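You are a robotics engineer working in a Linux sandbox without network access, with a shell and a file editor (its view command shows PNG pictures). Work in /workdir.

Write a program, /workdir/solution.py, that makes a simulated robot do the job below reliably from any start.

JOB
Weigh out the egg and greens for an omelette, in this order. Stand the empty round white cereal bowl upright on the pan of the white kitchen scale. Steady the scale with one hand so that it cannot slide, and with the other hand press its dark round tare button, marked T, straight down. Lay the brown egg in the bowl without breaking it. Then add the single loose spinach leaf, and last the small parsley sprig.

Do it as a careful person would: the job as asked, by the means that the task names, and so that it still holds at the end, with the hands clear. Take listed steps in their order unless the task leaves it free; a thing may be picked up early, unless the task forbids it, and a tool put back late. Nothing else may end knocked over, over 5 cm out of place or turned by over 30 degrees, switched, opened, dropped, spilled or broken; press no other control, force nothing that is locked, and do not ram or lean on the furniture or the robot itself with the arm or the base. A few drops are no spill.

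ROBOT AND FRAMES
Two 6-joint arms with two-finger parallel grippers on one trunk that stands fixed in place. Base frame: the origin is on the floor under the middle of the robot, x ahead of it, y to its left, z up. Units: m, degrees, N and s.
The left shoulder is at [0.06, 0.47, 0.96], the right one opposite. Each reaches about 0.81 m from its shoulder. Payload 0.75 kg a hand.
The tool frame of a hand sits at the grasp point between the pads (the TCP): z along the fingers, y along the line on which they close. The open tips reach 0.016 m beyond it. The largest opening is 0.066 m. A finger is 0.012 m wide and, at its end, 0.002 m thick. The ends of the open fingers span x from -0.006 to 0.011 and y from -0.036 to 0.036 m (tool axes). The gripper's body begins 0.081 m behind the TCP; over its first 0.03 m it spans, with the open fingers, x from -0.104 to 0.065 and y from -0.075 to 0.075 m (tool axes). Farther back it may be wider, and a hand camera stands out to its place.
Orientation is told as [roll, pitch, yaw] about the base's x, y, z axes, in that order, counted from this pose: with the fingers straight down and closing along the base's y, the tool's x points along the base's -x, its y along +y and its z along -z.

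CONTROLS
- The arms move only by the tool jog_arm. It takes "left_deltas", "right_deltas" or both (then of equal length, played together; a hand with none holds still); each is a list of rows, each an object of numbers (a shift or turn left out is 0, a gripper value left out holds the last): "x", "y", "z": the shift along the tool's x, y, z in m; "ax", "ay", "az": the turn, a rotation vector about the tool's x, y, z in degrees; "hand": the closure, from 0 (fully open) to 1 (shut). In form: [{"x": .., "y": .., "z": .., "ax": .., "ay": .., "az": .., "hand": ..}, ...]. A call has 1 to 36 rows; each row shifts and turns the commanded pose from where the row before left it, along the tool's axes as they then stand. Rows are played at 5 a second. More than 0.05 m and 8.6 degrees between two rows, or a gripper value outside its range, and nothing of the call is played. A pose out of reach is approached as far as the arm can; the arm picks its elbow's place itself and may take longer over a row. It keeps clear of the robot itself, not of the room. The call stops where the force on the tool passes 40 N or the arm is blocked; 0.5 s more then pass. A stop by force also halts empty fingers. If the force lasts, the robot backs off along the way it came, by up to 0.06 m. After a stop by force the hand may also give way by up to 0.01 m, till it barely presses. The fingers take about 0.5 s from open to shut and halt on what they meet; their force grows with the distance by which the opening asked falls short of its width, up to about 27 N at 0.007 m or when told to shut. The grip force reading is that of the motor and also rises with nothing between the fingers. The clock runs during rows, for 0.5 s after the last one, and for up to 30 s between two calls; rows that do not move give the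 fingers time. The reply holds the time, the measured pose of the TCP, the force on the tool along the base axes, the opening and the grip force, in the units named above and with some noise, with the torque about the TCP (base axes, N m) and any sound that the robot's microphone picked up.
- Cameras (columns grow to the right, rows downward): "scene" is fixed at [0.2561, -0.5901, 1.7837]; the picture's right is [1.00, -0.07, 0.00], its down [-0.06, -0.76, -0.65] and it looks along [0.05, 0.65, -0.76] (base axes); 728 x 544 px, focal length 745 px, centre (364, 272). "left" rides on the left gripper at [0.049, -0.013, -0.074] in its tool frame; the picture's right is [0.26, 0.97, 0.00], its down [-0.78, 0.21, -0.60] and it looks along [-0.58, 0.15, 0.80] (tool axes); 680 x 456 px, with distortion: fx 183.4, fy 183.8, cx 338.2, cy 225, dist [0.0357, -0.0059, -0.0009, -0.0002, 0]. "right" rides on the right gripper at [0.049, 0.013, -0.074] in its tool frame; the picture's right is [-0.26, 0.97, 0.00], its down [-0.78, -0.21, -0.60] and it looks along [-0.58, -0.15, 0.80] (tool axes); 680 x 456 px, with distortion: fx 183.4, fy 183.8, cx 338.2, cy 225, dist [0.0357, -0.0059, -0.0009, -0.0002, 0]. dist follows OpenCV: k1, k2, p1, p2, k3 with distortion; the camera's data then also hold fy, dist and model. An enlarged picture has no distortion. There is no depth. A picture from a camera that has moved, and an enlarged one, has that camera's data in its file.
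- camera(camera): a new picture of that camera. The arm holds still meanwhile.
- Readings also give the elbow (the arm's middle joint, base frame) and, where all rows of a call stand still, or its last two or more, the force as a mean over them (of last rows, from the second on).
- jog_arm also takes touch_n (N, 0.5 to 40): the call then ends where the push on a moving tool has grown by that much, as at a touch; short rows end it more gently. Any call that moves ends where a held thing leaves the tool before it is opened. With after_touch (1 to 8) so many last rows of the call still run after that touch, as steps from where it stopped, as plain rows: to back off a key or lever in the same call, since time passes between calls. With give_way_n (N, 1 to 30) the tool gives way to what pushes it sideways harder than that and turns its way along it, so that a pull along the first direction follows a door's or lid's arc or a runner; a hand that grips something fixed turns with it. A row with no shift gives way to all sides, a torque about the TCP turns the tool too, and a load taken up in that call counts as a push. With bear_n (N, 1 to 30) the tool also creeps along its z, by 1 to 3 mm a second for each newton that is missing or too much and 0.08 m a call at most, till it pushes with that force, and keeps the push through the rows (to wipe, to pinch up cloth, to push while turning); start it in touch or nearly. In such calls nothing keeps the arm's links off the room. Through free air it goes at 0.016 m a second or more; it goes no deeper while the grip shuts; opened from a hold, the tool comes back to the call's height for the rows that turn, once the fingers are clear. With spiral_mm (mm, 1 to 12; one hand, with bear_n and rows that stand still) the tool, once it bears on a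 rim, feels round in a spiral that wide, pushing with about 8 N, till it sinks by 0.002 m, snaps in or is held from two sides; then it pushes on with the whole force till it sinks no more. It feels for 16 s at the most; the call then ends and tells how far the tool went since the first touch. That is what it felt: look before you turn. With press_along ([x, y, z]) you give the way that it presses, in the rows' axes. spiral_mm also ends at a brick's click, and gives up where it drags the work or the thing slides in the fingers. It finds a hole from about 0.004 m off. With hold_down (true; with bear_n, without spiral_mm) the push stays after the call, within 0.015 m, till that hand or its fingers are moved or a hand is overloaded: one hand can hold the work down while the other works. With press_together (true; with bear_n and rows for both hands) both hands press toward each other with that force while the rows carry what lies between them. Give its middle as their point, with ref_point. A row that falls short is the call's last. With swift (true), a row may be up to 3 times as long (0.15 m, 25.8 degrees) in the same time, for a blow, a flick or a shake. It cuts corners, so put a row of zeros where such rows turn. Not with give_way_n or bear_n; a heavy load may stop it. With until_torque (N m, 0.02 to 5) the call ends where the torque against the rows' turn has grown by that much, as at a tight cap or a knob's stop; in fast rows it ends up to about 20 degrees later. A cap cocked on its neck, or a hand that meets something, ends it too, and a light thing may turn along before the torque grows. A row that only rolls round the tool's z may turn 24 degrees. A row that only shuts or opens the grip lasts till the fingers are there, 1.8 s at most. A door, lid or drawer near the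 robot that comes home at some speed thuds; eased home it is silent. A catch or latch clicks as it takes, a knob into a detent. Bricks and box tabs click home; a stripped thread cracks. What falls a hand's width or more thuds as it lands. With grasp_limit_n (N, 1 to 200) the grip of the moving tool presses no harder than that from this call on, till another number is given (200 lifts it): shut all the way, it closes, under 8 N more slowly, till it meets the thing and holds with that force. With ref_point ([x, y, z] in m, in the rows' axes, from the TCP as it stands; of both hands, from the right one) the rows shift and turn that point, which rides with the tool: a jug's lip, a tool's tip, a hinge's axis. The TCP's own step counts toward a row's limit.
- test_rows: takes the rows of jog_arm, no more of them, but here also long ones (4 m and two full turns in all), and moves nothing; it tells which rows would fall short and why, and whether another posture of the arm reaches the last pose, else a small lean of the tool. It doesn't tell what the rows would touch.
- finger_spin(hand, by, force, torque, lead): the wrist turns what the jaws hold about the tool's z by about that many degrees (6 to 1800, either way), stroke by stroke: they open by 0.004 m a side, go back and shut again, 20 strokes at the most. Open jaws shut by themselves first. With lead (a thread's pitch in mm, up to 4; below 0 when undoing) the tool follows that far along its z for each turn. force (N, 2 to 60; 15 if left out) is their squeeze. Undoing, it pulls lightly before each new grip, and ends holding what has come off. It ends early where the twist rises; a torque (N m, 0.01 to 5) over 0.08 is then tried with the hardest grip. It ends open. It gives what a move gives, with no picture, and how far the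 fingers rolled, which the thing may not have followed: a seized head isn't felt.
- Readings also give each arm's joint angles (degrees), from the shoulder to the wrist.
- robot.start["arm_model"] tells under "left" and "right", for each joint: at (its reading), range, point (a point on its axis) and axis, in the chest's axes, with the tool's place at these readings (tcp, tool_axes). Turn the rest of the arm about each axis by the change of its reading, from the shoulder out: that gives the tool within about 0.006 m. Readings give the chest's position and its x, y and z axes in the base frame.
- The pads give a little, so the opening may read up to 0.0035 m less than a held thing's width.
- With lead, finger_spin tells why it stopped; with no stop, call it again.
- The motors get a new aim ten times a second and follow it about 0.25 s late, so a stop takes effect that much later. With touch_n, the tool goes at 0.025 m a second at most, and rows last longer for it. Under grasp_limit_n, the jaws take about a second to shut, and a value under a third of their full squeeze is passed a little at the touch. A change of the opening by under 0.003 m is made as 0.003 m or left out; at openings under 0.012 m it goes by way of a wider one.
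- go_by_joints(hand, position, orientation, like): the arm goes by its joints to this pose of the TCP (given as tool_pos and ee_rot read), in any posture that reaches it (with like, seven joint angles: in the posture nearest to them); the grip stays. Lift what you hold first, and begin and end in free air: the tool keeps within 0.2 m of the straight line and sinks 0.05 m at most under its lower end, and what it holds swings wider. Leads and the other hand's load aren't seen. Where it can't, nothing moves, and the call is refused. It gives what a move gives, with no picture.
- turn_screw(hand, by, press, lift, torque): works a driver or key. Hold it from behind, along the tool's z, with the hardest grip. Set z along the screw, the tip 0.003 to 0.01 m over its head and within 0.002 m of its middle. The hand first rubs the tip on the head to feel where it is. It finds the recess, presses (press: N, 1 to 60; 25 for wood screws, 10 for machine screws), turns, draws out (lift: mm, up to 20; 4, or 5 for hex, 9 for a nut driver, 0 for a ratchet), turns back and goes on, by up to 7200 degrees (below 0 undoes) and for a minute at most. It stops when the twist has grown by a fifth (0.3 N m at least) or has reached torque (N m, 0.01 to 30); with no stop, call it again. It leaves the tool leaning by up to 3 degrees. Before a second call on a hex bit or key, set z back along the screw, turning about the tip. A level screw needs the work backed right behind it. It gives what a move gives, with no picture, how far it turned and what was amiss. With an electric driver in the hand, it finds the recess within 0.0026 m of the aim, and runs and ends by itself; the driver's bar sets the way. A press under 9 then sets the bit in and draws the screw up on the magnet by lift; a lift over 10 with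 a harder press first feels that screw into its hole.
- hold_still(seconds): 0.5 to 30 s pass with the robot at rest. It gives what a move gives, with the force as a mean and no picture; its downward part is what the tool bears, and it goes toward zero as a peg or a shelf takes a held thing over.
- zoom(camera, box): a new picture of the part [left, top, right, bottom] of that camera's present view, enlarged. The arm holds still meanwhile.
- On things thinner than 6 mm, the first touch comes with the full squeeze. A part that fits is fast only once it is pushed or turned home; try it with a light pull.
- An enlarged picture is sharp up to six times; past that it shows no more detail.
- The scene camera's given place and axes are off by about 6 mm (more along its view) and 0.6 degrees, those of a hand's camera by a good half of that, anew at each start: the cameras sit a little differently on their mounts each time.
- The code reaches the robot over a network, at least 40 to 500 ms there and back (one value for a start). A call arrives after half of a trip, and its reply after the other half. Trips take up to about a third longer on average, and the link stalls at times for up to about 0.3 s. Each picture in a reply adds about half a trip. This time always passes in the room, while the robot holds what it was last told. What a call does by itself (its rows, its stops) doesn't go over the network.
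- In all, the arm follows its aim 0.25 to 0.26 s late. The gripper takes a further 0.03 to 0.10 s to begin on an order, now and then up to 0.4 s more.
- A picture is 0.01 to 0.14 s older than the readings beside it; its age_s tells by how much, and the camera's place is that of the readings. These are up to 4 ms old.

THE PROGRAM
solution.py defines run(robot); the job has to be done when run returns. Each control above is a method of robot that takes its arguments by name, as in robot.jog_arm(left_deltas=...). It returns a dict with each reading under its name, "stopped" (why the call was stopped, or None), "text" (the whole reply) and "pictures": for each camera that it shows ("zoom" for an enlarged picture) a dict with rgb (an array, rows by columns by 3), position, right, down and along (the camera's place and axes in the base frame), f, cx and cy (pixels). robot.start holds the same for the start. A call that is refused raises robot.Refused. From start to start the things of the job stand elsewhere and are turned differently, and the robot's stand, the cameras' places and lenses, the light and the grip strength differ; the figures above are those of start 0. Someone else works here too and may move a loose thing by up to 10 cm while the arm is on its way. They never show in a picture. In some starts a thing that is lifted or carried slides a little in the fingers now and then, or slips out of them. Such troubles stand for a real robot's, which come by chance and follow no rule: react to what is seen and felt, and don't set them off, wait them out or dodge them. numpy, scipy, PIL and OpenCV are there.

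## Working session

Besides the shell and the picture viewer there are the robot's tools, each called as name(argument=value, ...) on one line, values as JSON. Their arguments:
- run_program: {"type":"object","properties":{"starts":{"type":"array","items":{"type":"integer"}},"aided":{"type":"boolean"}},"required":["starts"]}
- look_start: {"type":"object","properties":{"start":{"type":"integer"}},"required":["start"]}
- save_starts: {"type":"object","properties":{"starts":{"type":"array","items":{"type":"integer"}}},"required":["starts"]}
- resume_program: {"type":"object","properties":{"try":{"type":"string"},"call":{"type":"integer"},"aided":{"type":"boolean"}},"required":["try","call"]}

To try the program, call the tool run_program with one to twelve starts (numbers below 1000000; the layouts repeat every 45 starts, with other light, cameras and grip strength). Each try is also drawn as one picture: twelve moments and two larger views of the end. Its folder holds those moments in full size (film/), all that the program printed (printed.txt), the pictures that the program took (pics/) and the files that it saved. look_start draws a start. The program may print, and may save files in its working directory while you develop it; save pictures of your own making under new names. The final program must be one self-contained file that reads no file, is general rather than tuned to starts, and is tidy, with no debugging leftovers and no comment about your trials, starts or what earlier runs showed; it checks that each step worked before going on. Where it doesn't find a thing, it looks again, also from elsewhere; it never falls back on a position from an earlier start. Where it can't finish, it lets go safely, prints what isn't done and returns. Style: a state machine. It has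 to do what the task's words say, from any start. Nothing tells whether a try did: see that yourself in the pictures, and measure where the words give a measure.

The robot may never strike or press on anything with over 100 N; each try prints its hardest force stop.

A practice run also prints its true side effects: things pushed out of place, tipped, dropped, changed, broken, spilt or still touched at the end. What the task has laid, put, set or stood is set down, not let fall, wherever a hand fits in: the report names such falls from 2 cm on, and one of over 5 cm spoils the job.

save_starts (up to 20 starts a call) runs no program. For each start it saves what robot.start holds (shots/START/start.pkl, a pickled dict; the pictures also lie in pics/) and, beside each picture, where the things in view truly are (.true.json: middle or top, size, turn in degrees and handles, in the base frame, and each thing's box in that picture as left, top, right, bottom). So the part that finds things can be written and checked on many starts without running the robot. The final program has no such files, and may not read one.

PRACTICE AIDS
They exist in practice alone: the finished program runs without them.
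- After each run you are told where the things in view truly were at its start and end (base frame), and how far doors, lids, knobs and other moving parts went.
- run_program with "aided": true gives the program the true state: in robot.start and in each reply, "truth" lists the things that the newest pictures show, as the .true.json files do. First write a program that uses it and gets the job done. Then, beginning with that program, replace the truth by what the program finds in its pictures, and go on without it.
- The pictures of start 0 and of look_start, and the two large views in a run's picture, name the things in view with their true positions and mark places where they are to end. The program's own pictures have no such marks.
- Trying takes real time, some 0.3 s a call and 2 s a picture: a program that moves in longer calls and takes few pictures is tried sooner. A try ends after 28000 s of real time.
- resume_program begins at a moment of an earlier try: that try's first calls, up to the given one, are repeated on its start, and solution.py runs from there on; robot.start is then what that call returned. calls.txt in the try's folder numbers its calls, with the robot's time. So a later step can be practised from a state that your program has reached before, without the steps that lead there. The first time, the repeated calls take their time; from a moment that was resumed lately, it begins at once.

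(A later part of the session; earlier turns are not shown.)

View /tmp/m.png

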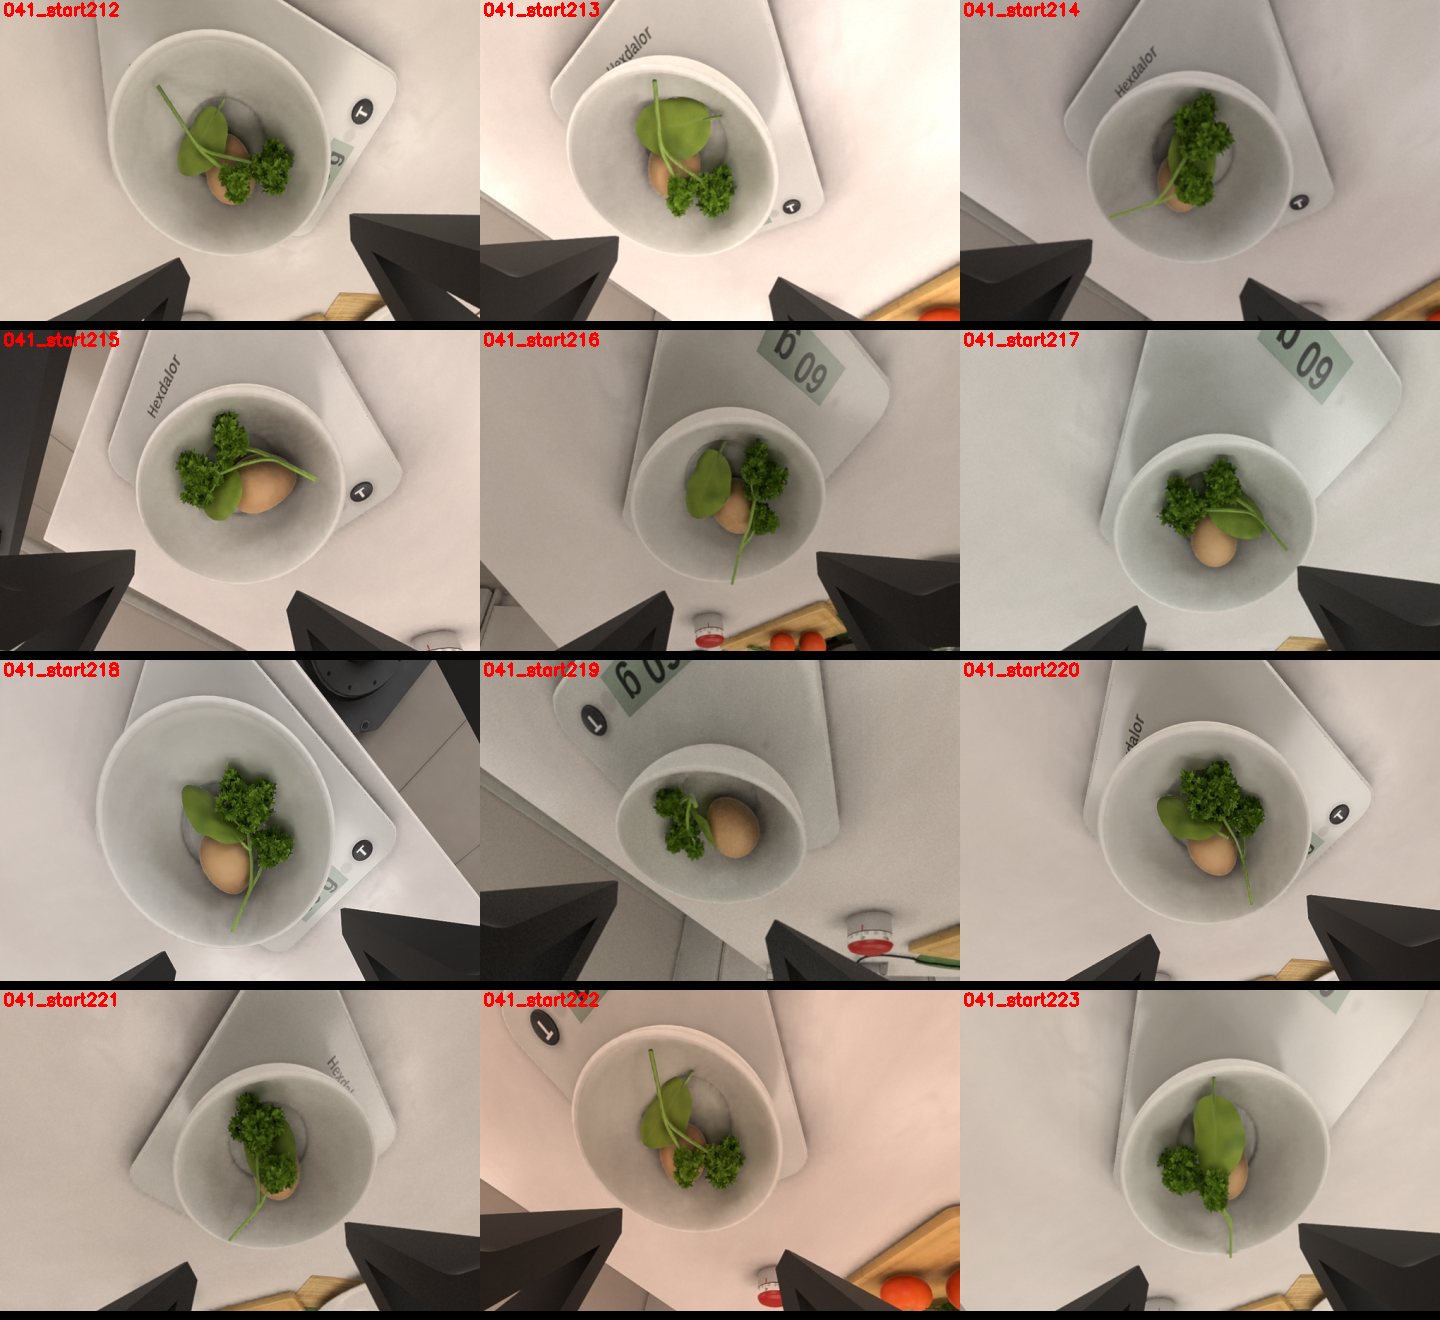

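```bash
cd /workdir && ls runs/041_start219 && cat runs/041_start219/printed.txt | head -100
```

```text
calls.txt
film
film.png
log.txt
pics
printed.txt
solution.py
v001.jpg
v001.pkl
v002.jpg
v002.pkl
v003.jpg
v003.pkl
v004.jpg
v004.pkl
v005.jpg
v005.pkl
v006.jpg
v006.pkl
v007.jpg
v007.pkl
v008.jpg
v008.pkl
v009.jpg
v009.pkl
v010.jpg
v010.pkl
v011.jpg
v011.pkl
v012.jpg
v012.pkl
v013.jpg
v013.pkl
v014.jpg
v014.pkl
v015.jpg
v015.pkl
v016.jpg
v016.pkl
v017.jpg
v017.pkl
v018.jpg
v018.pkl
v019.jpg
v019.pkl
v020.jpg
v020.pkl
v021.jpg
v021.pkl
v022.jpg
v022.pkl
v023.jpg
v023.pkl
v024.jpg
v024.pkl
v025.jpg
v025.pkl
v026.jpg
v026.pkl
v027.jpg
v027.pkl
v028.jpg
v028.pkl
v029.jpg
v029.pkl
v030.jpg
v030.pkl
v031.jpg
v031.pkl
v032.jpg
v032.pkl
v033.jpg
v033.pkl
v034.jpg
v034.pkl
While laying the egg in the bowl: the right arm was stopped in row 1 (right hand): the force on the tool passed its limit at 40 N (the readings are from after the stop).
All done.
```

```bash
cd /workdir && grep -n -i -E "stop|state|egg" runs/041_start219/log.txt | cut -c1-220 | head -80; wc -l runs/041_start219/calls.txt
```

```text
4:food egg (array([ 0.4715, -0.1561]), -143, np.float64(0.056), np.float64(0.044), False, 0.9)
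40:food egg (array([ 0.4715, -0.1564]), -147, np.float64(0.055), np.float64(0.043), False, 0.9)
212:===== LOOK egg
217:food egg (array([ 0.4702, -0.1582]), -160, np.float64(0.055), np.float64(0.041), True, 0.9)
218:===== PICK egg
223:food egg (array([ 0.4696, -0.1584]), -158, np.float64(0.056), np.float64(0.041), True, 0.9)
228:food egg (array([ 0.4693, -0.1579]), -158, np.float64(0.056), np.float64(0.042), True, 0.9)
243:===== PLACE egg
261:===== LOOK egg
262:  jog right 204.1000 9 [ 0.5458 -0.0306  1.0536] L 0.589 F 1 0.2000 o 0.0510  STOP stopped in row 1 (right hand): the force on the tool passed its limit at 40 N (the readings are from after the stop); the commanded p
263:SETBACK the right arm was stopped in row 1 (right hand): the force on the tool passed its limit at 40 N (the readings are from after the stop)
264:===== RECOVER egg
265:===== NEXT egg
266:===== LOOK egg
272:food egg (array([ 0.5615, -0.0203]), -164, np.float64(0.06), np.float64(0.043), True, np.float64(0.926))
273:===== NEXT egg
336:egg again (array([ 0.5767, -0.0085]), np.False_)
187 runs/041_start219/calls.txt
```

```bash
cd /workdir && wc -l src/*.py && cat src/40_job.py | sed -n 1,420p
```

```text
  151 src/00_head.py
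   46 src/05_dev.py
  489 src/10_vision.py
  322 src/20_arm.py
  436 src/30_plan.py
  598 src/40_job.py
 2042 total
# ---------------------------------------------------------------- the job

class State(Enum):
    SURVEY = auto()
    CALIBRATE = auto()
    NEXT = auto()
    SHOVE = auto()
    LOOK = auto()
    PICK = auto()
    PLACE = auto()
    TARE = auto()
    RECOVER = auto()
    LEAVE = auto()
    END = auto()


READY, BOWL, TARE = "ready", "bowl", "tare"
STEPS = {READY: "getting the scale within reach", BOWL: "standing the bowl on the scale", TARE: "taring the scale",
         EGG: f"laying the {EGG.name} in the bowl", SPINACH: f"adding the {SPINACH.name}",
         PARSLEY: f"adding the {PARSLEY.name}"}
HOVER = 0.075
MOST_TRIES = 12
BEARABLE_TARE_COST = 21.0
ZERO_TEXT_LENGTH = 0.033
# How far a hand's command goes on past what it touches: the soft joints make about 1 N of each millimetre.
TOUCH_PUSH = 0.009
FIRM_PUSH = 0.012
HARDEST_PUSH = 0.022
STEADY_FORCE = 14.0


@dataclass
class Hold:
    grasp: Choice       # its detail is the opening at which the fingers came to rest
    load: np.ndarray    # the held thing as balls in tool axes

    def middle(self, pose):
        return pose.carry(np.average(self.load[:, :3], 0, self.load[:, 3] ** 2))


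class Job:
    def __init__(self, robot):
        self.robot = robot
        self.first_view = View(robot.start["pictures"]["scene"])
        self.arms = Arm(robot, "left"), Arm(robot, "right")
        self.scale = self.bowl = self.hull = None
        self.shoved = np.zeros(3)
        self.foods = {}
        self.done, self.step = set(), READY
        self.tries = dict.fromkeys(STEPS, 0)
        self.active = self.hold = self.missed = None
        self.steady_costs = STEADY_COSTS.copy()

    def run(self):
        handlers = {State.SURVEY: self.survey, State.CALIBRATE: self.calibrate, State.NEXT: self.next_step,
                    State.SHOVE: self.shove, State.LOOK: self.look, State.PICK: self.pick, State.PLACE: self.place,
                    State.TARE: self.tare, State.RECOVER: self.recover, State.LEAVE: self.leave}
        state = State.SURVEY
        while state is not State.END:
            trace("=====", state.name, dev_watch(getattr(self.step, "name", "cereal bowl")))
            try:
                state = handlers[state]()
            except (Setback, self.robot.Refused) as setback:
                print(f"While {STEPS[self.step]}: {setback}.")
                trace("SETBACK", setback)
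                self.tries[self.step] += 1
                state = State.RECOVER if self.tries[self.step] < MOST_TRIES else State.LEAVE
        missing = [text for step, text in STEPS.items() if step not in self.done]
        print("Not done: " + "; ".join(missing) + "." if missing else "All done.")

    # ---- what is known

    def other(self, arm):
        return self.arms[arm is self.arms[0]]

    def calibrated(self):
        return all(len(arm.sightings) >= 2 for arm in self.arms)

    def room(self, without=None):
        balls = [seen.balls for food, seen in self.foods.items() if food is not without]
        return Room(self.scale, None if without == BOWL else self.bowl, np.vstack(balls + [np.zeros((0, 4))]))

    def floor_at(self, xy):
        return SCALE_TOP if np.all(np.abs(self.scale.local(xy)) < SCALE_HALF) else COUNTER

    def floor_in_bowl(self, food):
        return self.bowl[2] + BOWL_FLOOR + food.heaped

    def bowl_on_pan(self):
        return self.bowl is not None and norm(self.scale.local(self.bowl) - PAN) < 0.038

    def in_bowl(self, food):
        return food in self.foods and self.foods[food].floor not in (COUNTER, SCALE_TOP)

    def spot_scale(self, view, area, slack=0.006):
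        """Tell whether the view shows the scale; note its place if that differs by more than the view may err."""
        found = find_scale(view, area, self.bowl, self.scale)
        trace("scale", found)
        fixed = norm(view.position - self.first_view.position) < 0.01
        least, error = (0.5, slack) if fixed else (0.4, slack + 0.016)
        if not found or found[1] < least:
            return False
        if self.scale is None or norm(found[0].place(BUTTON) - self.scale.place(BUTTON)) > error:
            self.scale = found[0]
        return True

    def spot_bowl(self, view, area):
        """Note the bowl's place if the view shows it; tell whether it does."""
        finds = [(find_bowl(view, area, floor), floor) for floor in (COUNTER, SCALE_TOP)]
        finds = [(found[1], at(found[0], floor)) for found, floor in finds
                 if found and self.floor_at(found[0]) == floor]
        strength, foot = max(finds, key=lambda find: find[0], default=(0.0, None))
        trace("bowl", finds)
        if strength > 0.35:
            self.bowl = foot
        return strength > 0.35

    def spot_food(self, view, food, area):
        """Note the food's place if the view shows it; tell whether it does."""
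        step = max(0.0007, np.max(area[1] - area[0]) / 900)
        expected = self.foods[food].floor if food in self.foods else COUNTER
        seen = find_food(view, food, area, expected, step)
        if seen:
            point = at(seen.xy, expected + food.middle)
            floor = self.floor_at(view.slide(point, SCALE_TOP + food.middle))
            if self.bowl is not None:
                through_rim = view.slide(point, self.bowl[2] + BOWL_HEIGHT)
                if norm(through_rim[:2] - self.bowl[:2]) < RIM_RADIUS:
                    floor = self.floor_in_bowl(food)
            if floor != expected:
                seen = find_food(view, food, around(view.slide(point, floor + food.middle), 0.07), floor, 0.0007)
        trace("food", food.name, seen and (seen.xy, round(np.degrees(seen.angle)), round(seen.length, 3), round(seen.width, 3), seen.whole, seen.floor))
        if seen:
            self.foods[food] = seen
        return seen is not None

    def spot(self, view, thing, area):
        return self.spot_bowl(view, area) if thing == BOWL else self.spot_food(view, thing, area)

    def where(self, thing):
        if thing == BOWL:
            return None if self.bowl is None else self.bowl + 0.05 * UP
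        return at(self.foods[thing].xy, self.foods[thing].floor) if thing in self.foods else None

    def glance(self, area):
        """The scene camera's view of the area, wherever the arms are."""
        box = self.first_view.box(at(list(product(*area.T)), SCALE_TOP))
        view = View(self.robot.zoom(camera="scene", box=box)["pictures"]["zoom"])
        trace("  look scene", dev_keep(view))
        return view

    def scene_view(self, area=WORK_AREA):
        self.send_home(*self.arms)
        return self.glance(area)

    def scale_moved(self, arm):
        """Whether the scene camera, or else the hand's, shows that the scale has been moved; if so, note where to."""
        scale, area = self.scale, around(self.scale.place(BUTTON), 0.13)
        if not self.spot_scale(self.glance(around(scale.xy, 0.24)), area):
            self.spot_scale(arm.look(scale.xy, 0.24), area)
        return self.scale is not scale

    # ---- moving

    def move(self, arm, joints, opening=None):
        if self.scale is None:
            arm.glide(joints, 0.028)
        elif self.hold and self.hold.grasp.arm is arm:
            travel(arm, joints, self.room(self.step), self.hold.load, step=0.018)
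        else:
            travel(arm, joints, self.room(), opening=opening)

    def send_home(self, *arms):
        for arm in arms:
            if norm(arm.joints - arm.home) > np.radians(8):
                self.move(arm, arm.home)

    def bring(self, arm, joints, opening=None):
        """Take the arm, with what it holds, to the joint position while the other one keeps away."""
        self.send_home(self.other(arm))
        self.active = arm
        self.move(arm, joints, opening)

    def view_from_above(self, arm, target, distance, reach, **stance):
        self.bring(arm, arm.viewpoint(target, distance, **stance), FULL_OPENING)
        return arm.look(target, reach, target[2])

    def nearest(self, xy):
        return min(self.arms, key=lambda arm: arm.distance(xy) - 0.08 * (arm is self.active))

    # ---- states

    def survey(self):
        """Find the scale, and with it whatever else is in view."""
        scale = self.scale
        for view in chain([self.first_view], self.wide_views()) if scale is None else [self.scene_view()]:
            if self.spot_scale(view, WORK_AREA):
                break
        if self.scale is None:
            self.tries[self.step] += 2
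            raise Setback("the scale is not in sight")
        if scale is not None and self.scale is not scale:
            for arm in self.arms:
                arm.forget()
            raise Setback("the scale has been moved")
        for thing in (BOWL, *FOODS):
            self.spot(view, thing, WORK_AREA)
        # The counter is convex, so it holds everything between the things that lie on it.
        covered = [self.scale.corners()[:, :2]] + [seen.outline for seen in self.foods.values()]
        if self.bowl is not None:
            covered.append(self.bowl[:2] + rings(FOOT_RADIUS))
        self.hull = ConvexHull(np.vstack(covered))
        return State.NEXT if self.calibrated() else State.CALIBRATE

    def calibrate(self):
        """Let each hand look at the scale until two looks agree on how its readings are off."""
        looks = ((0.36, 24, 0), (0.27, 0, 0), (0.31, 10, 20), (0.31, 10, -20), (0.40, 15, 0), (0.42, 24, 15))
        for arm in self.arms[::-1]:
            for distance, lean, swerve in looks:
                if len(arm.sightings) >= 2:
                    break
                if arm.mount is None and not arm.sightings:
                    arm.measure_mount()
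                target = at(self.scale.place(0.35 * BUTTON), SCALE_TOP)
                self.bring(arm, arm.viewpoint(target, distance, np.radians(lean), np.radians(swerve)), FULL_OPENING)
                if arm.mount is None:
                    arm.measure_mount()
                arm.calibrate(self.scale, self.bowl)
            if len(arm.sightings) < 2:
                arm.forget()
                raise Setback(f"the {arm.side} hand did not see the scale where it was expected")
        return State.SURVEY

    def next_step(self):
        if not self.bowl_on_pan():
            self.done.discard(BOWL)
        for self.step in STEPS:
            if self.step not in self.done:
                return {READY: State.SHOVE, TARE: State.TARE}.get(self.step, State.LOOK)
        return State.LEAVE

    def shove(self):
        """If the hands could hardly tare the scale where it stands, slide it a little way."""
        if self.tries[READY]:
            self.track_scale(self.scene_view(), WORK_AREA)
        cost = taring_cost(self.arms, self.room(), self.foods.values())
        push = cost > BEARABLE_TARE_COST and plan_shove(self.arms, self.room(), self.foods.values(), self.shoved)
        trace("taring cost", cost, self.shoved, dev_watch("kitchen scale"))
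        if not push or push.cost > cost or self.tries[READY] > MOST_TRIES / 2:
            self.done.add(READY)
            return State.NEXT
        arm, stride = push.arm, 0.005 * push.detail / norm(push.detail)
        self.tries[READY] += 1
        self.bring(arm, arm.over(push.pose, 0.06), 0.0)
        for heights in ((0.035,), (0.012, 0.0)):
            if self.scale_moved(arm):
                raise Setback("the scale has been moved")
            arm.descend(push.pose, heights)
        for count in range(3, int(norm(push.detail) / norm(stride)) + 4):
            arm.glide(arm.joints_for(push.pose.shifted(count * stride)), 0.006)
            tracked = self.track_scale(self.glance(around(self.scale.xy, 0.24)), around(self.scale.place(BUTTON), 0.13))
            trace("leeway", leeway_used(self.shoved))
            if not tracked or leeway_used(self.shoved) > 0.96:
                break
        arm.glide(arm.joints_for(arm.pose.shifted(-3 * stride)), 0.006)
        arm.rise(0.09)
        return State.SHOVE

    def track_scale(self, view, area):
        """Add up how far the hand has slid the scale; tell whether the view shows it where that may have taken it."""
        before = self.scale
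        seen = self.spot_scale(view, area, 0.0)
        way = displacement(before, self.scale)
        tracked = seen and leeway_used(way) < 0.5
        self.shoved += tracked * way
        return tracked

    def wide_views(self):
        yield self.scene_view()
        for arm, y in product(self.arms, (0.0, 0.25)):
            yield self.view_from_above(arm, np.array([0.44, np.sign(arm.shoulder[1]) * y, COUNTER]), 0.38, 0.3)

    def views_of(self, thing):
        """Views that may show the thing and the areas to search in them, the likeliest first."""
        place = self.where(thing)
        if place is not None:
            arm = self.nearest(place)
            yield self.view_from_above(arm, place, 0.23, 0.15), around(place, 0.13)
            yield self.view_from_above(arm, place, 0.34, 0.24), around(place, 0.22)
        for view in self.wide_views():
            yield view, WORK_AREA

    def look(self):
        """Find the thing of the present step, and see whether it is where it belongs."""
        thing = self.step
        for view, area in self.views_of(thing):
            if self.bowl_on_pan():
                self.spot_scale(view, around(self.scale.place(BUTTON), 0.10))
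                if thing != BOWL and np.all(view.shows(self.bowl, 40)):
                    self.spot_bowl(view, around(self.bowl, 0.03))
            if self.spot(view, thing, area):
                break
        else:
            self.tries[thing] += 2
            raise Setback("it is not in sight")
        if not (self.bowl_on_pan() if thing == BOWL else self.in_bowl(thing)):
            return State.PICK
        if thing is SPINACH:
            # The leaf may have pushed the egg aside, or it may cover it.
            egg = find_food(view, EGG, around(self.bowl, 0.09), self.floor_in_bowl(EGG))
            trace("egg again", egg and (egg.xy, egg.whole))
            if egg and egg.whole:
                self.foods[EGG] = egg
        self.done.add(thing)
        return State.NEXT

    def plan_grasp(self, arm):
        if self.step == BOWL:
            return plan_rim(arm, self.room(), self.bowl[None], np.zeros(1), RIM_LEAN)
        # A grip that has failed is tried again with the hand tipped a little to either side.
        bias = np.radians(2.5) * (0, 0, 1, -1)[self.tries[self.step] % 4]
        return plan_food_grasp(arm, self.room(self.step), self.step, self.foods[self.step], bias)

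    def load_of(self, grasp):
        if self.step == BOWL:
            level = rim_pose(grasp.arm, np.zeros(3), 0.0, RIM_LEAN + RIM_SAG)
            return in_hand(level, bowl_balls(np.zeros(3)))
        return in_hand(grasp.pose, self.foods[self.step].balls)

    def plan_delivery(self, grasp):
        """Where the arm sets down what it takes with the grasp: at its goal, or for the other arm."""
        thing, giver, taker, room = self.step, grasp.arm, self.other(grasp.arm), self.room(self.step)

        def to_goal(arm):
            if thing == BOWL:
                return plan_bowl_on_pan(arm, self.arms, room, self.foods.values())
            return plan_release(arm, room, thing, self.load_of(grasp), min(grasp.detail + 0.010, FULL_OPENING))

        direct = to_goal(giver)
        if direct.cost < RELAY_COST:
            return direct
        onward = to_goal(taker).cost + RELAY_COST
        if onward >= min(direct.cost, WORST_COST):
            return direct
        if thing == BOWL:
            relay = plan_bowl_relay(giver, taker, room, self.hull)
        else:
            relay = plan_food_relay(grasp, taker, room, thing, self.foods[thing], self.hull)
        return cheapest([direct, replace(relay, cost=relay.cost + onward)])

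    def pick(self):
        """Take the thing with the arm that has the easier way, looking again from just above it."""
        thing = self.step
        grasps = [grasp for grasp in map(self.plan_grasp, self.arms) if grasp]
        grasp = cheapest([replace(grasp, cost=grasp.cost + self.plan_delivery(grasp).cost) for grasp in grasps])
        trace("grasp", dev_say(grasp))
        if not grasp:
            raise Setback("no arm reaches both it and its place")
        arm = grasp.arm
        for _ in range(4):
            self.bring(arm, arm.over(grasp.pose, HOVER), FULL_OPENING)
            place, before = self.where(thing), self.foods.get(thing)
            if not self.spot_from_close_by(arm):
                self.miss(place)
            seen = self.foods.get(thing)
            if seen and norm(seen.xy - before.xy) < 0.008 and len(before.balls) > len(seen.balls):
                # From close by a finger may hide the stalk.
                self.foods[thing] = replace(seen, balls=before.moved(seen.xy, 0.0, seen.floor).balls)
            hovered, grasp = grasp, self.plan_grasp(arm)
            trace("grasp", dev_say(grasp))
            if not grasp:
                self.tries[thing] += 1
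                return State.PICK if self.tries[thing] < MOST_TRIES else State.LEAVE
            as_planned = norm(self.where(thing) - place) < 0.015 and hovered.pose.gap(grasp.pose)[1] < 0.4
            if as_planned and (not seen or seen.whole):
                break
        self.close_on(grasp)
        if thing == BOWL and abs(arm.opening - self.hold.grasp.detail) > 0.0025:
            # Held by its lip alone, the bowl would hang low and swing about.
            self.set_down(grasp.pose, grasp.opening)
            self.hold = None
            raise Setback("it slid in the fingers and was set back")
        return State.PLACE

    def spot_from_close_by(self, arm):
        place = self.where(self.step)
        return self.spot(arm.look(place, 0.14 if self.step == BOWL else 0.09, place[2]), self.step, around(place, 0.09))

    def miss(self, place):
        """Take it that the thing has left the place, unless it was missed there before and then found there again."""
        missed, self.missed = self.missed, place
        if missed is None or norm(place - missed) > 0.015:
            raise Setback("it is no longer where it was")

    def close_on(self, grasp):
        thing, arm = self.step, grasp.arm
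        arm.glide(arm.over(grasp.pose, 0.045), opening=grasp.opening)
        place, known = self.where(thing), (self.bowl, dict(self.foods))
        if not (self.spot_from_close_by(arm) and norm(self.where(thing) - place) < 0.015):
            self.miss(place)
        trace("still there", (self.where(thing) - place) * 1000)
        self.bowl, self.foods = known
        arm.descend(grasp.pose, (0.032, 0.021, 0.010))
        if thing is SPINACH:
            # The leaf is so flat that the fingertips must slide over what it lies on.
            if not arm.lower(grasp.pose.point[2] - 0.025, 0.006):
                raise Setback("the fingertips found nothing under the leaf")
            trace("at grasp", (arm.pose.point - grasp.pose.point) * 1000)
            arm.scrape_shut(thing.squeeze)
        else:
            arm.descend(grasp.pose, (0.0,))
            trace("at grasp", (arm.pose.point - grasp.pose.point) * 1000)
            arm.grip(FULL_SQUEEZE if thing == BOWL else thing.squeeze)
        low, high = (0.003, 0.02) if thing == BOWL else (grasp.detail - 0.02, grasp.opening - 0.005)
        if not low < arm.opening < high:
            raise Setback("the fingers did not get hold of it")
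        self.hold = Hold(replace(grasp, detail=arm.opening), self.load_of(grasp))
        arm.rise(0.035, 0.008)

    def holding(self):
```

```bash
cd /workdir && sed -n 420,600p src/40_job.py; sed -n 243,275p runs/041_start219/log.txt | cut -c1-330
```

```text
    def holding(self):
        return self.hold is not None and self.hold.grasp.arm.opening > 0.002

    def check_hold(self):
        if not self.holding():
            raise Setback("it slipped from the fingers")

    def bowl_moved(self, arm):
        """Look at the bowl from above it; note its place and tell whether that has changed much."""
        bowl, area = self.bowl, around(self.bowl, 0.11)
        if not (self.spot_bowl(arm.look(bowl, 0.16, bowl[2] + BOWL_HEIGHT), area)
                or self.spot_bowl(self.glance(around(bowl, 0.24)), area)):
            raise Setback("the bowl is not in sight")
        return norm(self.bowl - bowl) > 0.012

    def place(self):
        """Carry the held thing to its place, look at that place once more and set the thing down."""
        thing, arm = self.step, self.hold.grasp.arm
        if thing == BOWL:
            self.scale_moved(arm)
        for _ in range(3):
            self.check_hold()
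            goal, bowl = self.plan_delivery(self.hold.grasp), self.bowl
            trace("goal", dev_say(goal))
            if not goal:
                raise Setback("its place is out of reach")
            into_bowl = thing != BOWL and not isinstance(goal.detail, Sighting)
            self.bring(arm, arm.over(goal.pose, 0.085 if into_bowl else 0.035))
            if not (self.bowl_moved(arm) if into_bowl else self.scale_moved(arm)):
                break
            if into_bowl:
                self.scale_moved(arm)
        else:
            raise Setback("its place does not stay put")
        self.check_hold()
        # The parsley is let go just over the leaf, which may stand on edge.
        spare = 0.006 * (into_bowl and thing is PARSLEY)
        self.set_down(goal.pose.shifted(self.bowl - bowl + spare * UP), goal.opening)
        if thing == BOWL:
            self.bowl = goal.detail
        elif into_bowl:
            self.foods[thing] = self.foods[thing].moved(self.hold.middle(arm.pose)[:2], 0.0, self.floor_in_bowl(thing))
        else:
            self.foods[thing] = goal.detail
        self.hold = None
        self.tries[thing] += 1
        if thing is PARSLEY:
            # Its tufts may catch between the fingers.
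            arm.rise(0.018)
            arm.set_opening(min(goal.opening + 0.016, FULL_OPENING))
        arm.rise(goal.pose.point[2] + (0.09 if into_bowl else HOVER) - arm.pose.point[2])
        return State.LOOK if self.tries[thing] <= MOST_TRIES else State.LEAVE

    def set_down(self, pose, opening):
        arm = self.hold.grasp.arm
        try:
            arm.glide(arm.over(pose, 0.022), 0.012)
            arm.glide(arm.over(pose, 0.010), 0.008)
            arm.lower(pose.point[2] - {BOWL: 0.02, EGG: 0.012}.get(self.step, 0.0), 0.005)
        except Setback:
            # Greens that come to rest on something are pushed out of the light grip, and are down already.
            if self.step in (BOWL, EGG) or arm.pose.point[2] > pose.point[2] + 0.025:
                raise
        trace("landed", arm.push, (arm.pose.point - pose.point) * 1000)
        arm.set_opening(opening)

    def tare(self):
        """Hold the scale down by its casing with one hand and press the button with the other."""
        press = plan_tare(self.arms, self.room(), self.steady_costs)
        trace("tare", dev_say(press), press and dev_say(press.detail))
        if not press:
            self.tries[TARE] += 3
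            raise Setback("the hands do not reach the button and the casing together")
        steady, presser, holder = press.detail, press.arm, press.detail.arm
        # Should this fail, another place on the casing is tried next.
        self.steady_costs[steady.detail] += 2.0
        self.steady(steady)
        clicked = self.press(press, self.room().also(arm_balls(holder, holder.pose)))
        holder.rise(0.09)
        travel(presser, presser.home, self.room().also(arm_balls(holder, holder.pose)))
        if not clicked:
            raise Setback("the button did not click")
        lengths = (text_length(view, self.scale) for view in self.display_views())
        if next(filter(None, lengths), 0.0) > ZERO_TEXT_LENGTH:
            raise Setback("the scale does not show zero")
        self.done.add(TARE)
        return State.NEXT

    def steady(self, touch):
        arm, height = touch.arm, touch.pose.point[2]
        self.bring(arm, arm.over(touch.pose, 0.05), 0.0)
        if self.scale_moved(arm):
            self.done.discard(BOWL)
            raise Setback("the scale has been moved")
        arm.descend(touch.pose, (0.025, 0.010))
        met = arm.lower(height - 0.025, TOUCH_PUSH)
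        while met and arm.borne < STEADY_FORCE and arm.push < HARDEST_PUSH - 0.004:
            met = arm.lower(height - 0.04, arm.push + 0.002, 0.003)
        trace("steady", (arm.pose.point - touch.pose.point) * 1000)
        if not (met and -0.011 < arm.pose.point[2] - height < 0.009):
            raise Setback("the steadying hand did not come to rest on the scale")

    def press(self, touch, room):
        """Press the button home and let it go; tell whether it clicked."""
        arm, pose, expected = touch.arm, touch.pose, self.scale.place(BUTTON)
        travel(arm, arm.over(pose, 0.06), room, opening=FULL_OPENING / 2)
        button = find_button(arm.look(expected, 0.06), self.scale)
        trace("button", None if button is None else (button - expected) * 1000)
        if button is not None:
            pose = pose.shifted(at(button - expected, 0.0))
        clicks = arm.clicks
        arm.glide(arm.over(pose, 0.04), opening=0.0)
        arm.descend(pose, (0.022, 0.008))
        while arm.clicks == clicks and arm.push < HARDEST_PUSH and arm.pose.point[2] > pose.point[2] - 0.014:
            arm.nudge(-0.003)
        arm.nudge(-0.004)
        arm.lower(pose.point[2] - 0.025, FIRM_PUSH)
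        trace("pressed", arm.clicks > clicks, arm.push, (arm.pose.point - pose.point) * 1000)
        arm.rise(0.08)
        return arm.clicks > clicks

    def display_views(self):
        """Views in which the bowl does not hide the scale's display."""
        corners = at(self.scale.place(DISPLAY + DISPLAY_HALF * list(product((-1, 1), repeat=2))), SCALE_TOP)
        middle = corners.mean(0)
        if not np.any(behind_bowl(self.first_view.position, corners, self.bowl)):
            yield self.scene_view(around(middle, 0.06))
        for arm in sorted(self.arms, key=lambda arm: arm.distance(middle)):
            for distance, swerve in product((0.24, 0.32), degrees(-40, 40, 20)[[2, 1, 3, 0, 4]]):
                joints = arm.viewpoint(middle, distance, swerve=swerve)
                if not np.any(behind_bowl(arm.pose_at(joints).carry(CAMERA), corners, self.bowl)):
                    yield self.view_from_above(arm, middle, distance, 0.07, swerve=swerve)
                    break

    def recover(self):
        """Get the hands free after a setback, and go on from what is then the case."""
        if self.hold:
            self.hold.grasp.arm.rise(0.02)
            self.hold.grasp.arm.settle()
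        if self.holding():
            return State.PLACE
        self.free_hands()
        return State.NEXT if self.calibrated() else State.SURVEY

    def free_hands(self):
        if self.hold:
            # What has slipped from the fingers is looked for under them first.
            arm, xy = self.hold.grasp.arm, self.hold.middle(self.hold.grasp.arm.pose)[:2]
            if self.step == BOWL:
                self.bowl = at(xy, self.floor_at(xy))
            else:
                self.foods[self.step] = self.foods[self.step].moved(xy, 0.0, self.floor_at(xy))
            self.hold = None
            arm.set_opening(min(arm.opening + 0.02, FULL_OPENING))
        for arm in self.arms:
            if arm.pose.point[2] < 1.0:
                arm.rise(1.01 - arm.pose.point[2])
        if self.step == TARE:
            for arm in self.arms:
                travel(arm, arm.home, self.room().also(arm_balls(self.other(arm), self.other(arm).pose)))

    def leave(self):
        """Put back what is still held and take the hands away."""
        for _ in range(MOST_TRIES):
            try:
                if self.holding():
                    grasp = self.hold.grasp
                    self.bring(grasp.arm, grasp.arm.over(grasp.pose, 0.035))
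                    self.set_down(grasp.pose, grasp.opening)
                self.free_hands()
                self.send_home(*self.arms)
                break
            except (Setback, self.robot.Refused) as setback:
                print(f"While taking the hands away: {setback}.")
        return State.END


def run(robot):
    Job(robot).run()
===== PLACE egg
goal right cost 11.0 lean 30 L 0.586 roll -0 at [ 0.5491 -0.0264  0.9574] open 0.052 3369
  jog right 192.0000 21 [ 0.5438 -0.0289  1.043 ] L 0.588 F 26 -6.4000 o 0.0415   
     miss [-0.33  0.13 -0.11  0.67 -0.01 -0.22] drag [0.08 1.28 0.63 0.1  0.45 0.12] [ 1.  1.  0. -1. -1.  1.]
  look right v023
bowl [(np.float64(0.5689705984933036), array([ 0.5445, -0.0294,  0.918 ]))]
  jog right 194.3000 7 [ 0.5495 -0.025   0.9826] L 0.590 F 26 -5.4000 o 0.0411   
     miss [ 0.07 -0.09  0.71 -0.47 -0.46  0.54] drag [0.08 1.28 0.63 0.1  0.31 0.1 ] [-1.  1. -1.  1.  1. -1.]
  jog right 195.5000 3 [ 0.5512 -0.0264  0.9631] L 0.589 F 5 4.5000 o 0.0411   
     miss [ 0.12 -0.34 -0.14  0.01  0.3  -0.12] drag [0.11 1.28 0.59 0.1  0.22 0.1 ] [ 1.  1.  1. -1. -1.  1.]
  jog right 196.4000 1 [ 0.5504 -0.0273  0.9549] L 0.589 F 23 -4.2000 o 0.0411   
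  jog right 197.3000 1 [ 0.5506 -0.0271  0.9549] L 0.589 F 11 7.0000 o 0.0411   
  jog right 198.1000 1 [ 0.5515 -0.0266  0.9542] L 0.589 F 7 5.6000 o 0.0411   
  jog right 198.9000 1 [ 0.5516 -0.0265  0.954 ] L 0.589 F 33 -2.1000 o 0.0411   
landed 0.0072 [ 1.7372 -0.8558 -3.4416]
  jog right 200.8000 2 [ 0.5514 -0.0261  0.954 ] L 0.589 F 17 -4.6000 o 0.0510   
  jog right 203.4000 9 [ 0.5462 -0.0308  1.0534] L 0.589 F 40 10.8000 o 0.0510   
     miss [-0.17  0.54  0.04  0.62 -0.16 -0.24] drag [0.11 1.12 0.59 0.1  0.22 0.1 ] [ 0.1 -1.   0.   1.  -0.3 -1. ]
===== LOOK egg
  jog right 204.1000 9 [ 0.5458 -0.0306  1.0536] L 0.589 F 1 0.2000 o 0.0510  STOP stopped in row 1 (right hand): the force on the tool passed its limit at 40 N (the readings are from after the stop); the commanded pose is now the measured one 
SETBACK the right arm was stopped in row 1 (right hand): the force on the tool passed its limit at 40 N (the readings are from after the stop)
===== RECOVER egg
===== NEXT egg
===== LOOK egg
  jog right 206.5000 9 [ 0.5021 -0.0711  1.063 ] L 0.561 F 29 7.0000 o 0.0660   
     miss [ 0.07 -0.21 -0.27  0.13  0.16  0.22] drag [0.11 1.12 0.59 0.1  0.22 0.1 ] [-1. -1.  1.  1.  1. -1.]
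  look right v024
scale (Scale(xy=array([ 0.5353, -0.0296]), angle=np.float64(3.1243355095929126)), np.float32(0.27379677))
bowl [(np.float64(0.7725488026936849), array([ 0.542 , -0.0311,  0.918 ]))]
food egg (array([ 0.5615, -0.0203]), -164, np.float64(0.06), np.float64(0.043), True, np.float64(0.926))
===== NEXT egg
===== LOOK spinach leaf
  jog right 208.9000 7 [ 0.3657 -0.0883  1.063 ] L 0.565 F 21 -10.2000 o 0.0660   
```

```bash
cd /workdir && cat src/20_arm.py
```

```text
# ---------------------------------------------------------------- kinematics

@dataclass
class Pose:
    point: np.ndarray
    axes: np.ndarray

    def shifted(self, vector):
        return Pose(self.point + vector, self.axes)

    def carry(self, local):
        return self.point + np.asarray(local) @ self.axes.T

    def local(self, points):
        return (np.asarray(points) - self.point) @ self.axes

    def toward(self, other, share):
        return Pose(self.point + share * (other.point - self.point),
                    self.axes @ turn(share * turn_of(self.axes.T @ other.axes)))

    def gap(self, other):
        return norm(other.point - self.point), norm(turn_of(self.axes.T @ other.axes))


def read_pose(reply, side):
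    turned = Rotation.from_euler("xyz", reply[f"{side}_ee_rot"], degrees=True).as_matrix()
    return Pose(np.array(reply[f"{side}_tool_pos"]), turned @ FINGERS_DOWN)


def arm_points(side, joints):
    """Elbow, wrist and the tool's pose."""
    waist = rot_z(joints[0])
    elbow = SHOULDERS[side] + waist @ rot_y(joints[SHOULDER]) @ UPPER_ARM
    forearm = waist @ rot_y(joints[SHOULDER] + joints[ELBOW])
    wrist = elbow + FOREARM * forearm[:, 2]
    axes = forearm @ rot_z(joints[3]) @ rot_y(joints[PITCH]) @ rot_z(joints[5])
    return elbow, wrist, Pose(wrist + HAND * axes[:, 2], axes)


def forward(side, joints):
    return arm_points(side, joints)[2]


def inverse(side, pose):
    """Joints with the elbow up; a pose out of reach gives the stretched arm."""
    wrist = pose.point - HAND * pose.axes[:, 2] - SHOULDERS[side]
    upper, kink = norm(UPPER_ARM), np.arctan2(UPPER_ARM[0], UPPER_ARM[2])
    bend = np.arccos(np.clip((wrist @ wrist - upper ** 2 - FOREARM ** 2) / (2 * upper * FOREARM), -1, 1))
    waist = bearing(wrist)
    shoulder = (np.arctan2(norm(wrist[:2]), wrist[2]) - kink
                - np.arctan2(FOREARM * np.sin(bend), upper + FOREARM * np.cos(bend)))
    rest = (rot_z(waist) @ rot_y(shoulder + bend + kink)).T @ pose.axes
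    return np.array([waist, shoulder, bend + kink, np.arctan2(rest[1, 2], rest[0, 2]),
                     np.arccos(np.clip(rest[2, 2], -1, 1)), np.arctan2(rest[2, 1], -rest[2, 0])])


def tool_axes(facing, lean=0.0, lean_toward=None):
    """Fingers down with the camera looking toward the bearing facing, then their tips swung out by lean."""
    toward = facing if lean_toward is None else lean_toward
    return rot_z(toward) @ rot_y(-lean) @ rot_z(facing - toward) @ FINGERS_DOWN


def rows_between(start, goal):
    """Rows for jog_arm that take the command from one pose to the other."""
    distance, angle = start.gap(goal)
    count = int(max(distance / 0.048, angle / np.radians(8.4))) + 1
    poses = [start.toward(goal, share) for share in np.linspace(0, 1, count + 1)]
    steps = [np.r_[a.local(b.point), np.degrees(turn_of(a.axes.T @ b.axes))] for a, b in zip(poses, poses[1:])]
    return [dict(zip(("x", "y", "z", "ax", "ay", "az"), map(float, step))) for step in steps]


# ---------------------------------------------------------------- an arm

class Arm:
    """Moves one arm in true coordinates: corrects its readings and takes up its joints' friction.

    Things are approached and left by the shoulder alone. At the counter's height that is a
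    vertical move, and no other joint has to turn round on the way.
    """

    # How far a command must lead each joint to move it.
    DRAG = np.radians([0.15, 1.0, 0.35, 0.2, 0.25, 0.2])
    JOINT_LOW = np.radians([-150, -85, 25, -150, 15, -168])
    JOINT_HIGH = np.radians([150, 66, 160, 150, 123, 168])
    # With a straighter elbow, the friction of shoulder and elbow together reads like a collision.
    STRETCHED = np.radians(49)

    def __init__(self, robot, side):
        self.robot, self.side, self.shoulder = robot, side, SHOULDERS[side]
        self.mount, self.clicks = None, 0
        self.forget()
        self.drag, self.lead = self.DRAG.copy(), np.zeros(6)
        self.take(robot.start)
        self.home = inverse(side, Pose(self.shoulder + [0.26, 0.0, 0.19], FINGERS_DOWN))

    def take(self, reply):
        self.read = read_pose(reply, self.side)
        self.joints = inverse(self.side, self.read)
        self.opening = reply[f"{self.side}_opening"]
        self.borne = reply[f"{self.side}_wrist_force"][2]
        self.clicks += "click" in str(reply.get("heard", ""))

    @property
    def pose(self):
        return self.pose_at(self.joints)

    def pose_at(self, joints):
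        return forward(self.side, joints + self.offsets).shifted(self.shift)

    def joints_for(self, pose):
        return inverse(self.side, pose.shifted(-self.shift)) - self.offsets

    def reaches(self, pose):
        joints = self.joints_for(pose)
        return bool(np.all((joints > self.JOINT_LOW) & (joints < self.JOINT_HIGH)))

    def outward(self, xy):
        return bearing(xy[:2] - self.shoulder[:2])

    def distance(self, xy):
        return norm(np.asarray(xy)[..., :2] - self.shoulder[:2])

    def raised(self, joints, height):
        return joints - np.eye(6)[SHOULDER] * height / self.distance(self.pose_at(joints).point)

    def over(self, pose, height):
        return self.raised(self.joints_for(pose), height)

    def folded(self, joints):
        """Joint positions that lead from these to an unstretched arm, by the shoulder and then by the elbow."""
        bend = self.STRETCHED - joints[ELBOW]
        if bend < np.radians(1):
            return [joints]
        corner = joints - bend / 2 * (np.eye(6)[SHOULDER] - np.eye(6)[PITCH])
        return [joints, np.minimum(corner, self.JOINT_HIGH), corner + bend * (np.eye(6)[ELBOW] - np.eye(6)[PITCH])]

    def viewpoint(self, target, distance, lean=0.0, swerve=0.0):
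        """Joints with which the camera sees the target from the distance, as steeply as the arm can."""
        toward = self.outward(target) + swerve
        sight = CAMERA + distance * rot_y(np.radians(-7))[:, 2]
        for lean in np.arange(lean, np.radians(62), np.radians(3)):
            axes = tool_axes(toward, lean)
            joints = self.joints_for(Pose(target - axes @ sight, axes))
            if joints[ELBOW] > self.STRETCHED and joints[PITCH] < self.JOINT_HIGH[PITCH]:
                break
        return self.folded(joints)[-1]

    # ---- moving

    def jog(self, rows, **options):
        for first in range(0, len(rows), 36):
            reply = self.robot.jog_arm(**{f"{self.side}_deltas": rows[first:first + 36]}, **options)
            self.take(reply)
            trace("  jog", self.side, reply["time"], len(rows), self.pose.point, "L %.3f" % norm(arm_points(self.side, self.joints)[1] - self.shoulder), "F %.0f" % norm(reply[self.side + "_wrist_force"]), reply[self.side + "_wrist_force"][2], "o", self.opening, reply.get("heard") or "", "STOP " + reply["stopped"][:230] if reply["stopped"] else "", dev_note(self, reply))
            if reply["stopped"]:
                self.lead = np.zeros(6)
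                raise Setback(f"the {self.side} arm was " + reply["stopped"].split(";")[0])

    def follow(self, path, opening=None):
        """Go through the joint positions, one for each row, with the command leading them as needed."""
        joints, rows, before = self.joints, [], np.clip(self.lead / self.drag, -1, 1)
        command = forward(self.side, joints + self.lead)
        for target in np.clip(path, self.JOINT_LOW, self.JOINT_HIGH):
            self.lead = np.clip(self.lead + 4 * (target - joints), -self.drag, self.drag)
            if target[ELBOW] < self.STRETCHED:
                pair = [SHOULDER, ELBOW]
                self.lead[pair] *= np.abs(target - joints)[pair] > 1e-4
            joints, goal = target, forward(self.side, target + self.lead)
            rows += rows_between(command, goal)
            command = goal
        if opening is not None:
            rows[-min(3, len(rows)) if opening > self.opening else 0]["hand"] = closure(opening)
        self.jog(rows)
        if np.max(np.abs(joints - self.joints)) > np.radians(6):
            raise Setback(f"the {self.side} arm did not get where it was sent")
        # What a joint falls short by after it has turned round tells its drag.
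        after = self.lead / self.drag
        lesson = (np.abs(after - before) > 1.9) * after * (joints - self.joints)
        self.drag = np.clip(self.drag + 0.3 * lesson, 0.5 * self.DRAG, 1.8 * self.DRAG)
        self.lead = after * self.drag
        trace("     miss", np.degrees(joints - self.joints).round(2), "drag", np.degrees(self.drag).round(2), after.round(1))

    def paced(self, corners, step):
        """Joint positions for the rows of a way through the corners that begins and ends gently."""
        poses = [self.pose_at(joints) for joints in corners]
        gaps = np.array([a.gap(b) for a, b in zip(poses, poses[1:])])
        rows = np.r_[0.0, np.cumsum(np.max(gaps / [step, np.radians(250 * step)], 1) + 1e-9)]
        shares = np.linspace(0, 1, int(rows[-1]) + 3)[1:]
        shares += 0.4 * (shares ** 2 * (3 - 2 * shares) - shares)
        return list(np.array([np.interp(shares * rows[-1], rows, joint) for joint in np.transpose(corners)]).T)

    def glide(self, joints, step=0.015, opening=None):
        self.follow(self.paced([self.joints, joints], step), opening)

    def rise(self, height, step=0.012):
        end = self.pose.point[2] + height
        for _ in range(3):
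            self.glide(self.raised(self.joints, end - self.pose.point[2]), step)
            if end - self.pose.point[2] < max(0.2 * height, 0.005):
                break

    def descend(self, pose, heights):
        """Come down toward the pose through the heights over it, as long as nothing is in the way."""
        for height in heights:
            self.glide(self.over(pose, height), 0.008)
            if self.pose.point[2] > pose.point[2] + height + 0.009:
                raise Setback("something is in the fingers' way")

    def nudge(self, height):
        """Shift the command by the shoulder alone, however far that takes it from the hand."""
        command = self.joints + self.lead
        goal = self.raised(command, height)
        self.jog(rows_between(forward(self.side, command), forward(self.side, goal)))
        self.lead = goal - self.joints

    @property
    def push(self):
        """How far the command lies under the hand, beyond what friction takes up."""
        return (self.lead - self.drag)[SHOULDER] * self.distance(self.pose.point)

    def lower(self, end, push, stride=0.004):
        """Feel down to the height end; tell whether something holds the hand up against the push."""
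        while self.push < push:
            left = self.pose.point[2] - self.push - end
            if left < 0.0005:
                return False
            self.nudge(-min(stride, left))
        return True

    def set_opening(self, opening):
        self.jog([{"hand": closure(opening)}, {}])

    def grip(self, force):
        self.jog([{"hand": 1.0}, {}], grasp_limit_n=force)
        self.settle()

    def settle(self):
        """Wait for the fingers to come to rest."""
        for _ in range(5):
            opening = self.opening
            self.jog([{}])
            if opening - self.opening < 0.0005:
                break

    def scrape_shut(self, force):
        """Shut fingers whose tips rest on something, easing off them until they slide and at last lift."""
        height, sliding = self.pose.point[2], False
        self.nudge(self.push + 0.6 * self.drag[SHOULDER] * self.distance(self.pose.point))
        self.jog([{"hand": 1.0}], grasp_limit_n=force)
        for _ in range(30):
            opening = self.opening
            if sliding:
                self.jog([{}])
            elif self.pose.point[2] < height + 0.0005:
                self.nudge(0.002)
            else:
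                break
            sliding = opening - self.opening > 0.0005

    # ---- seeing

    def raw_view(self, points):
        """A picture by the hand's camera, enlarged to the points if they are in view."""
        lens, first = View(self.robot.start["pictures"][self.side]), read_pose(self.robot.start, self.side)
        lens.position = self.read.carry(first.local(lens.position))
        lens.axes = lens.axes @ first.axes @ self.read.axes.T
        box = self.corrected(lens).box(points)
        if box is None:
            return View(self.robot.camera(camera=self.side)["pictures"][self.side])
        return View(self.robot.zoom(camera=self.side, box=box)["pictures"]["zoom"])

    def corrected(self, view):
        pose = self.pose
        view.position = pose.carry(self.read.local(view.position) + (0.0 if self.mount is None else self.mount))
        view.axes = view.axes @ self.read.axes @ pose.axes.T
        return view

    def look(self, xy, reach, z=SCALE_TOP):
        view = self.corrected(self.raw_view(at(xy[:2] + reach * heading(degrees(0, 330, 30)), z)))
        trace("  look", self.side, dev_keep(view))
        return view

    # ---- calibration

    def forget(self):
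        self.offsets, self.shift, self.sightings = np.zeros(6), np.zeros(3), []

    def measure_mount(self):
        """Find where the camera sits from how it sees the open fingertips."""
        around_tips = self.pose.carry([[x, y, TIP] for x in (-0.02, 0.03) for y in (-0.06, 0.06)])
        self.mount = find_mount(self.raw_view(around_tips), self.read.point, self.read.axes, self.opening)
        trace("mount", self.side, self.mount)
        if self.mount is not None:
            self.forget()

    def calibrate(self, scale, bowl):
        """Learn the joints' offsets from one more look at the scale."""
        view = self.look(scale.xy, 0.16 if self.sightings else 0.19)
        seen, covariance, score = sight_scale(view, scale, bowl)
        trace("sight", self.side, score, (seen[:3] - np.r_[scale.xy, SCALE_TOP]) * 1000, np.degrees(seen[3:]))
        if score < 0.5:
            return
        pose = self.pose
        floor = np.diag([0.001] * 3 + [np.radians(0.25)] * 3) ** 2
        sightings = self.sightings + [(self.joints, pose.local(seen[:3]), pose.axes.T @ turn(seen[3:]),
                                       at(scale.xy, SCALE_TOP), np.linalg.inv(np.linalg.cholesky(covariance + floor)))]
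        working = inverse(self.side, Pose(self.shoulder + [0.45, 0.0, 0.0], FINGERS_DOWN))

        def residuals(values):
            offsets, shift = values[:6], at(values[6:], 0.0)
            # However far the joints are off, the fingertips mostly are so by millimetres only.
            drift = forward(self.side, working + offsets).point - forward(self.side, working).point
            misses = [offsets / np.radians(4), shift[:2] / 0.012, drift / 0.012]
            for joints, point, axes, middle, weight in sightings:
                hand = forward(self.side, joints + offsets).shifted(shift)
                misses.append(weight @ np.r_[hand.carry(point) - middle, turn_of(hand.axes @ axes)])
            return np.concatenate(misses)

        result = least_squares(residuals, np.r_[self.offsets, self.shift[:2]], x_scale=0.01)
        trace("calibrate", self.side, 2 * result.cost, np.degrees(result.x[:6]).round(1), result.x[6:] * 1000)
        if 2 * result.cost < 30 + 15 * len(sightings):
            self.offsets, self.shift, self.sightings = result.x[:6], at(result.x[6:], 0.0), sightings
```

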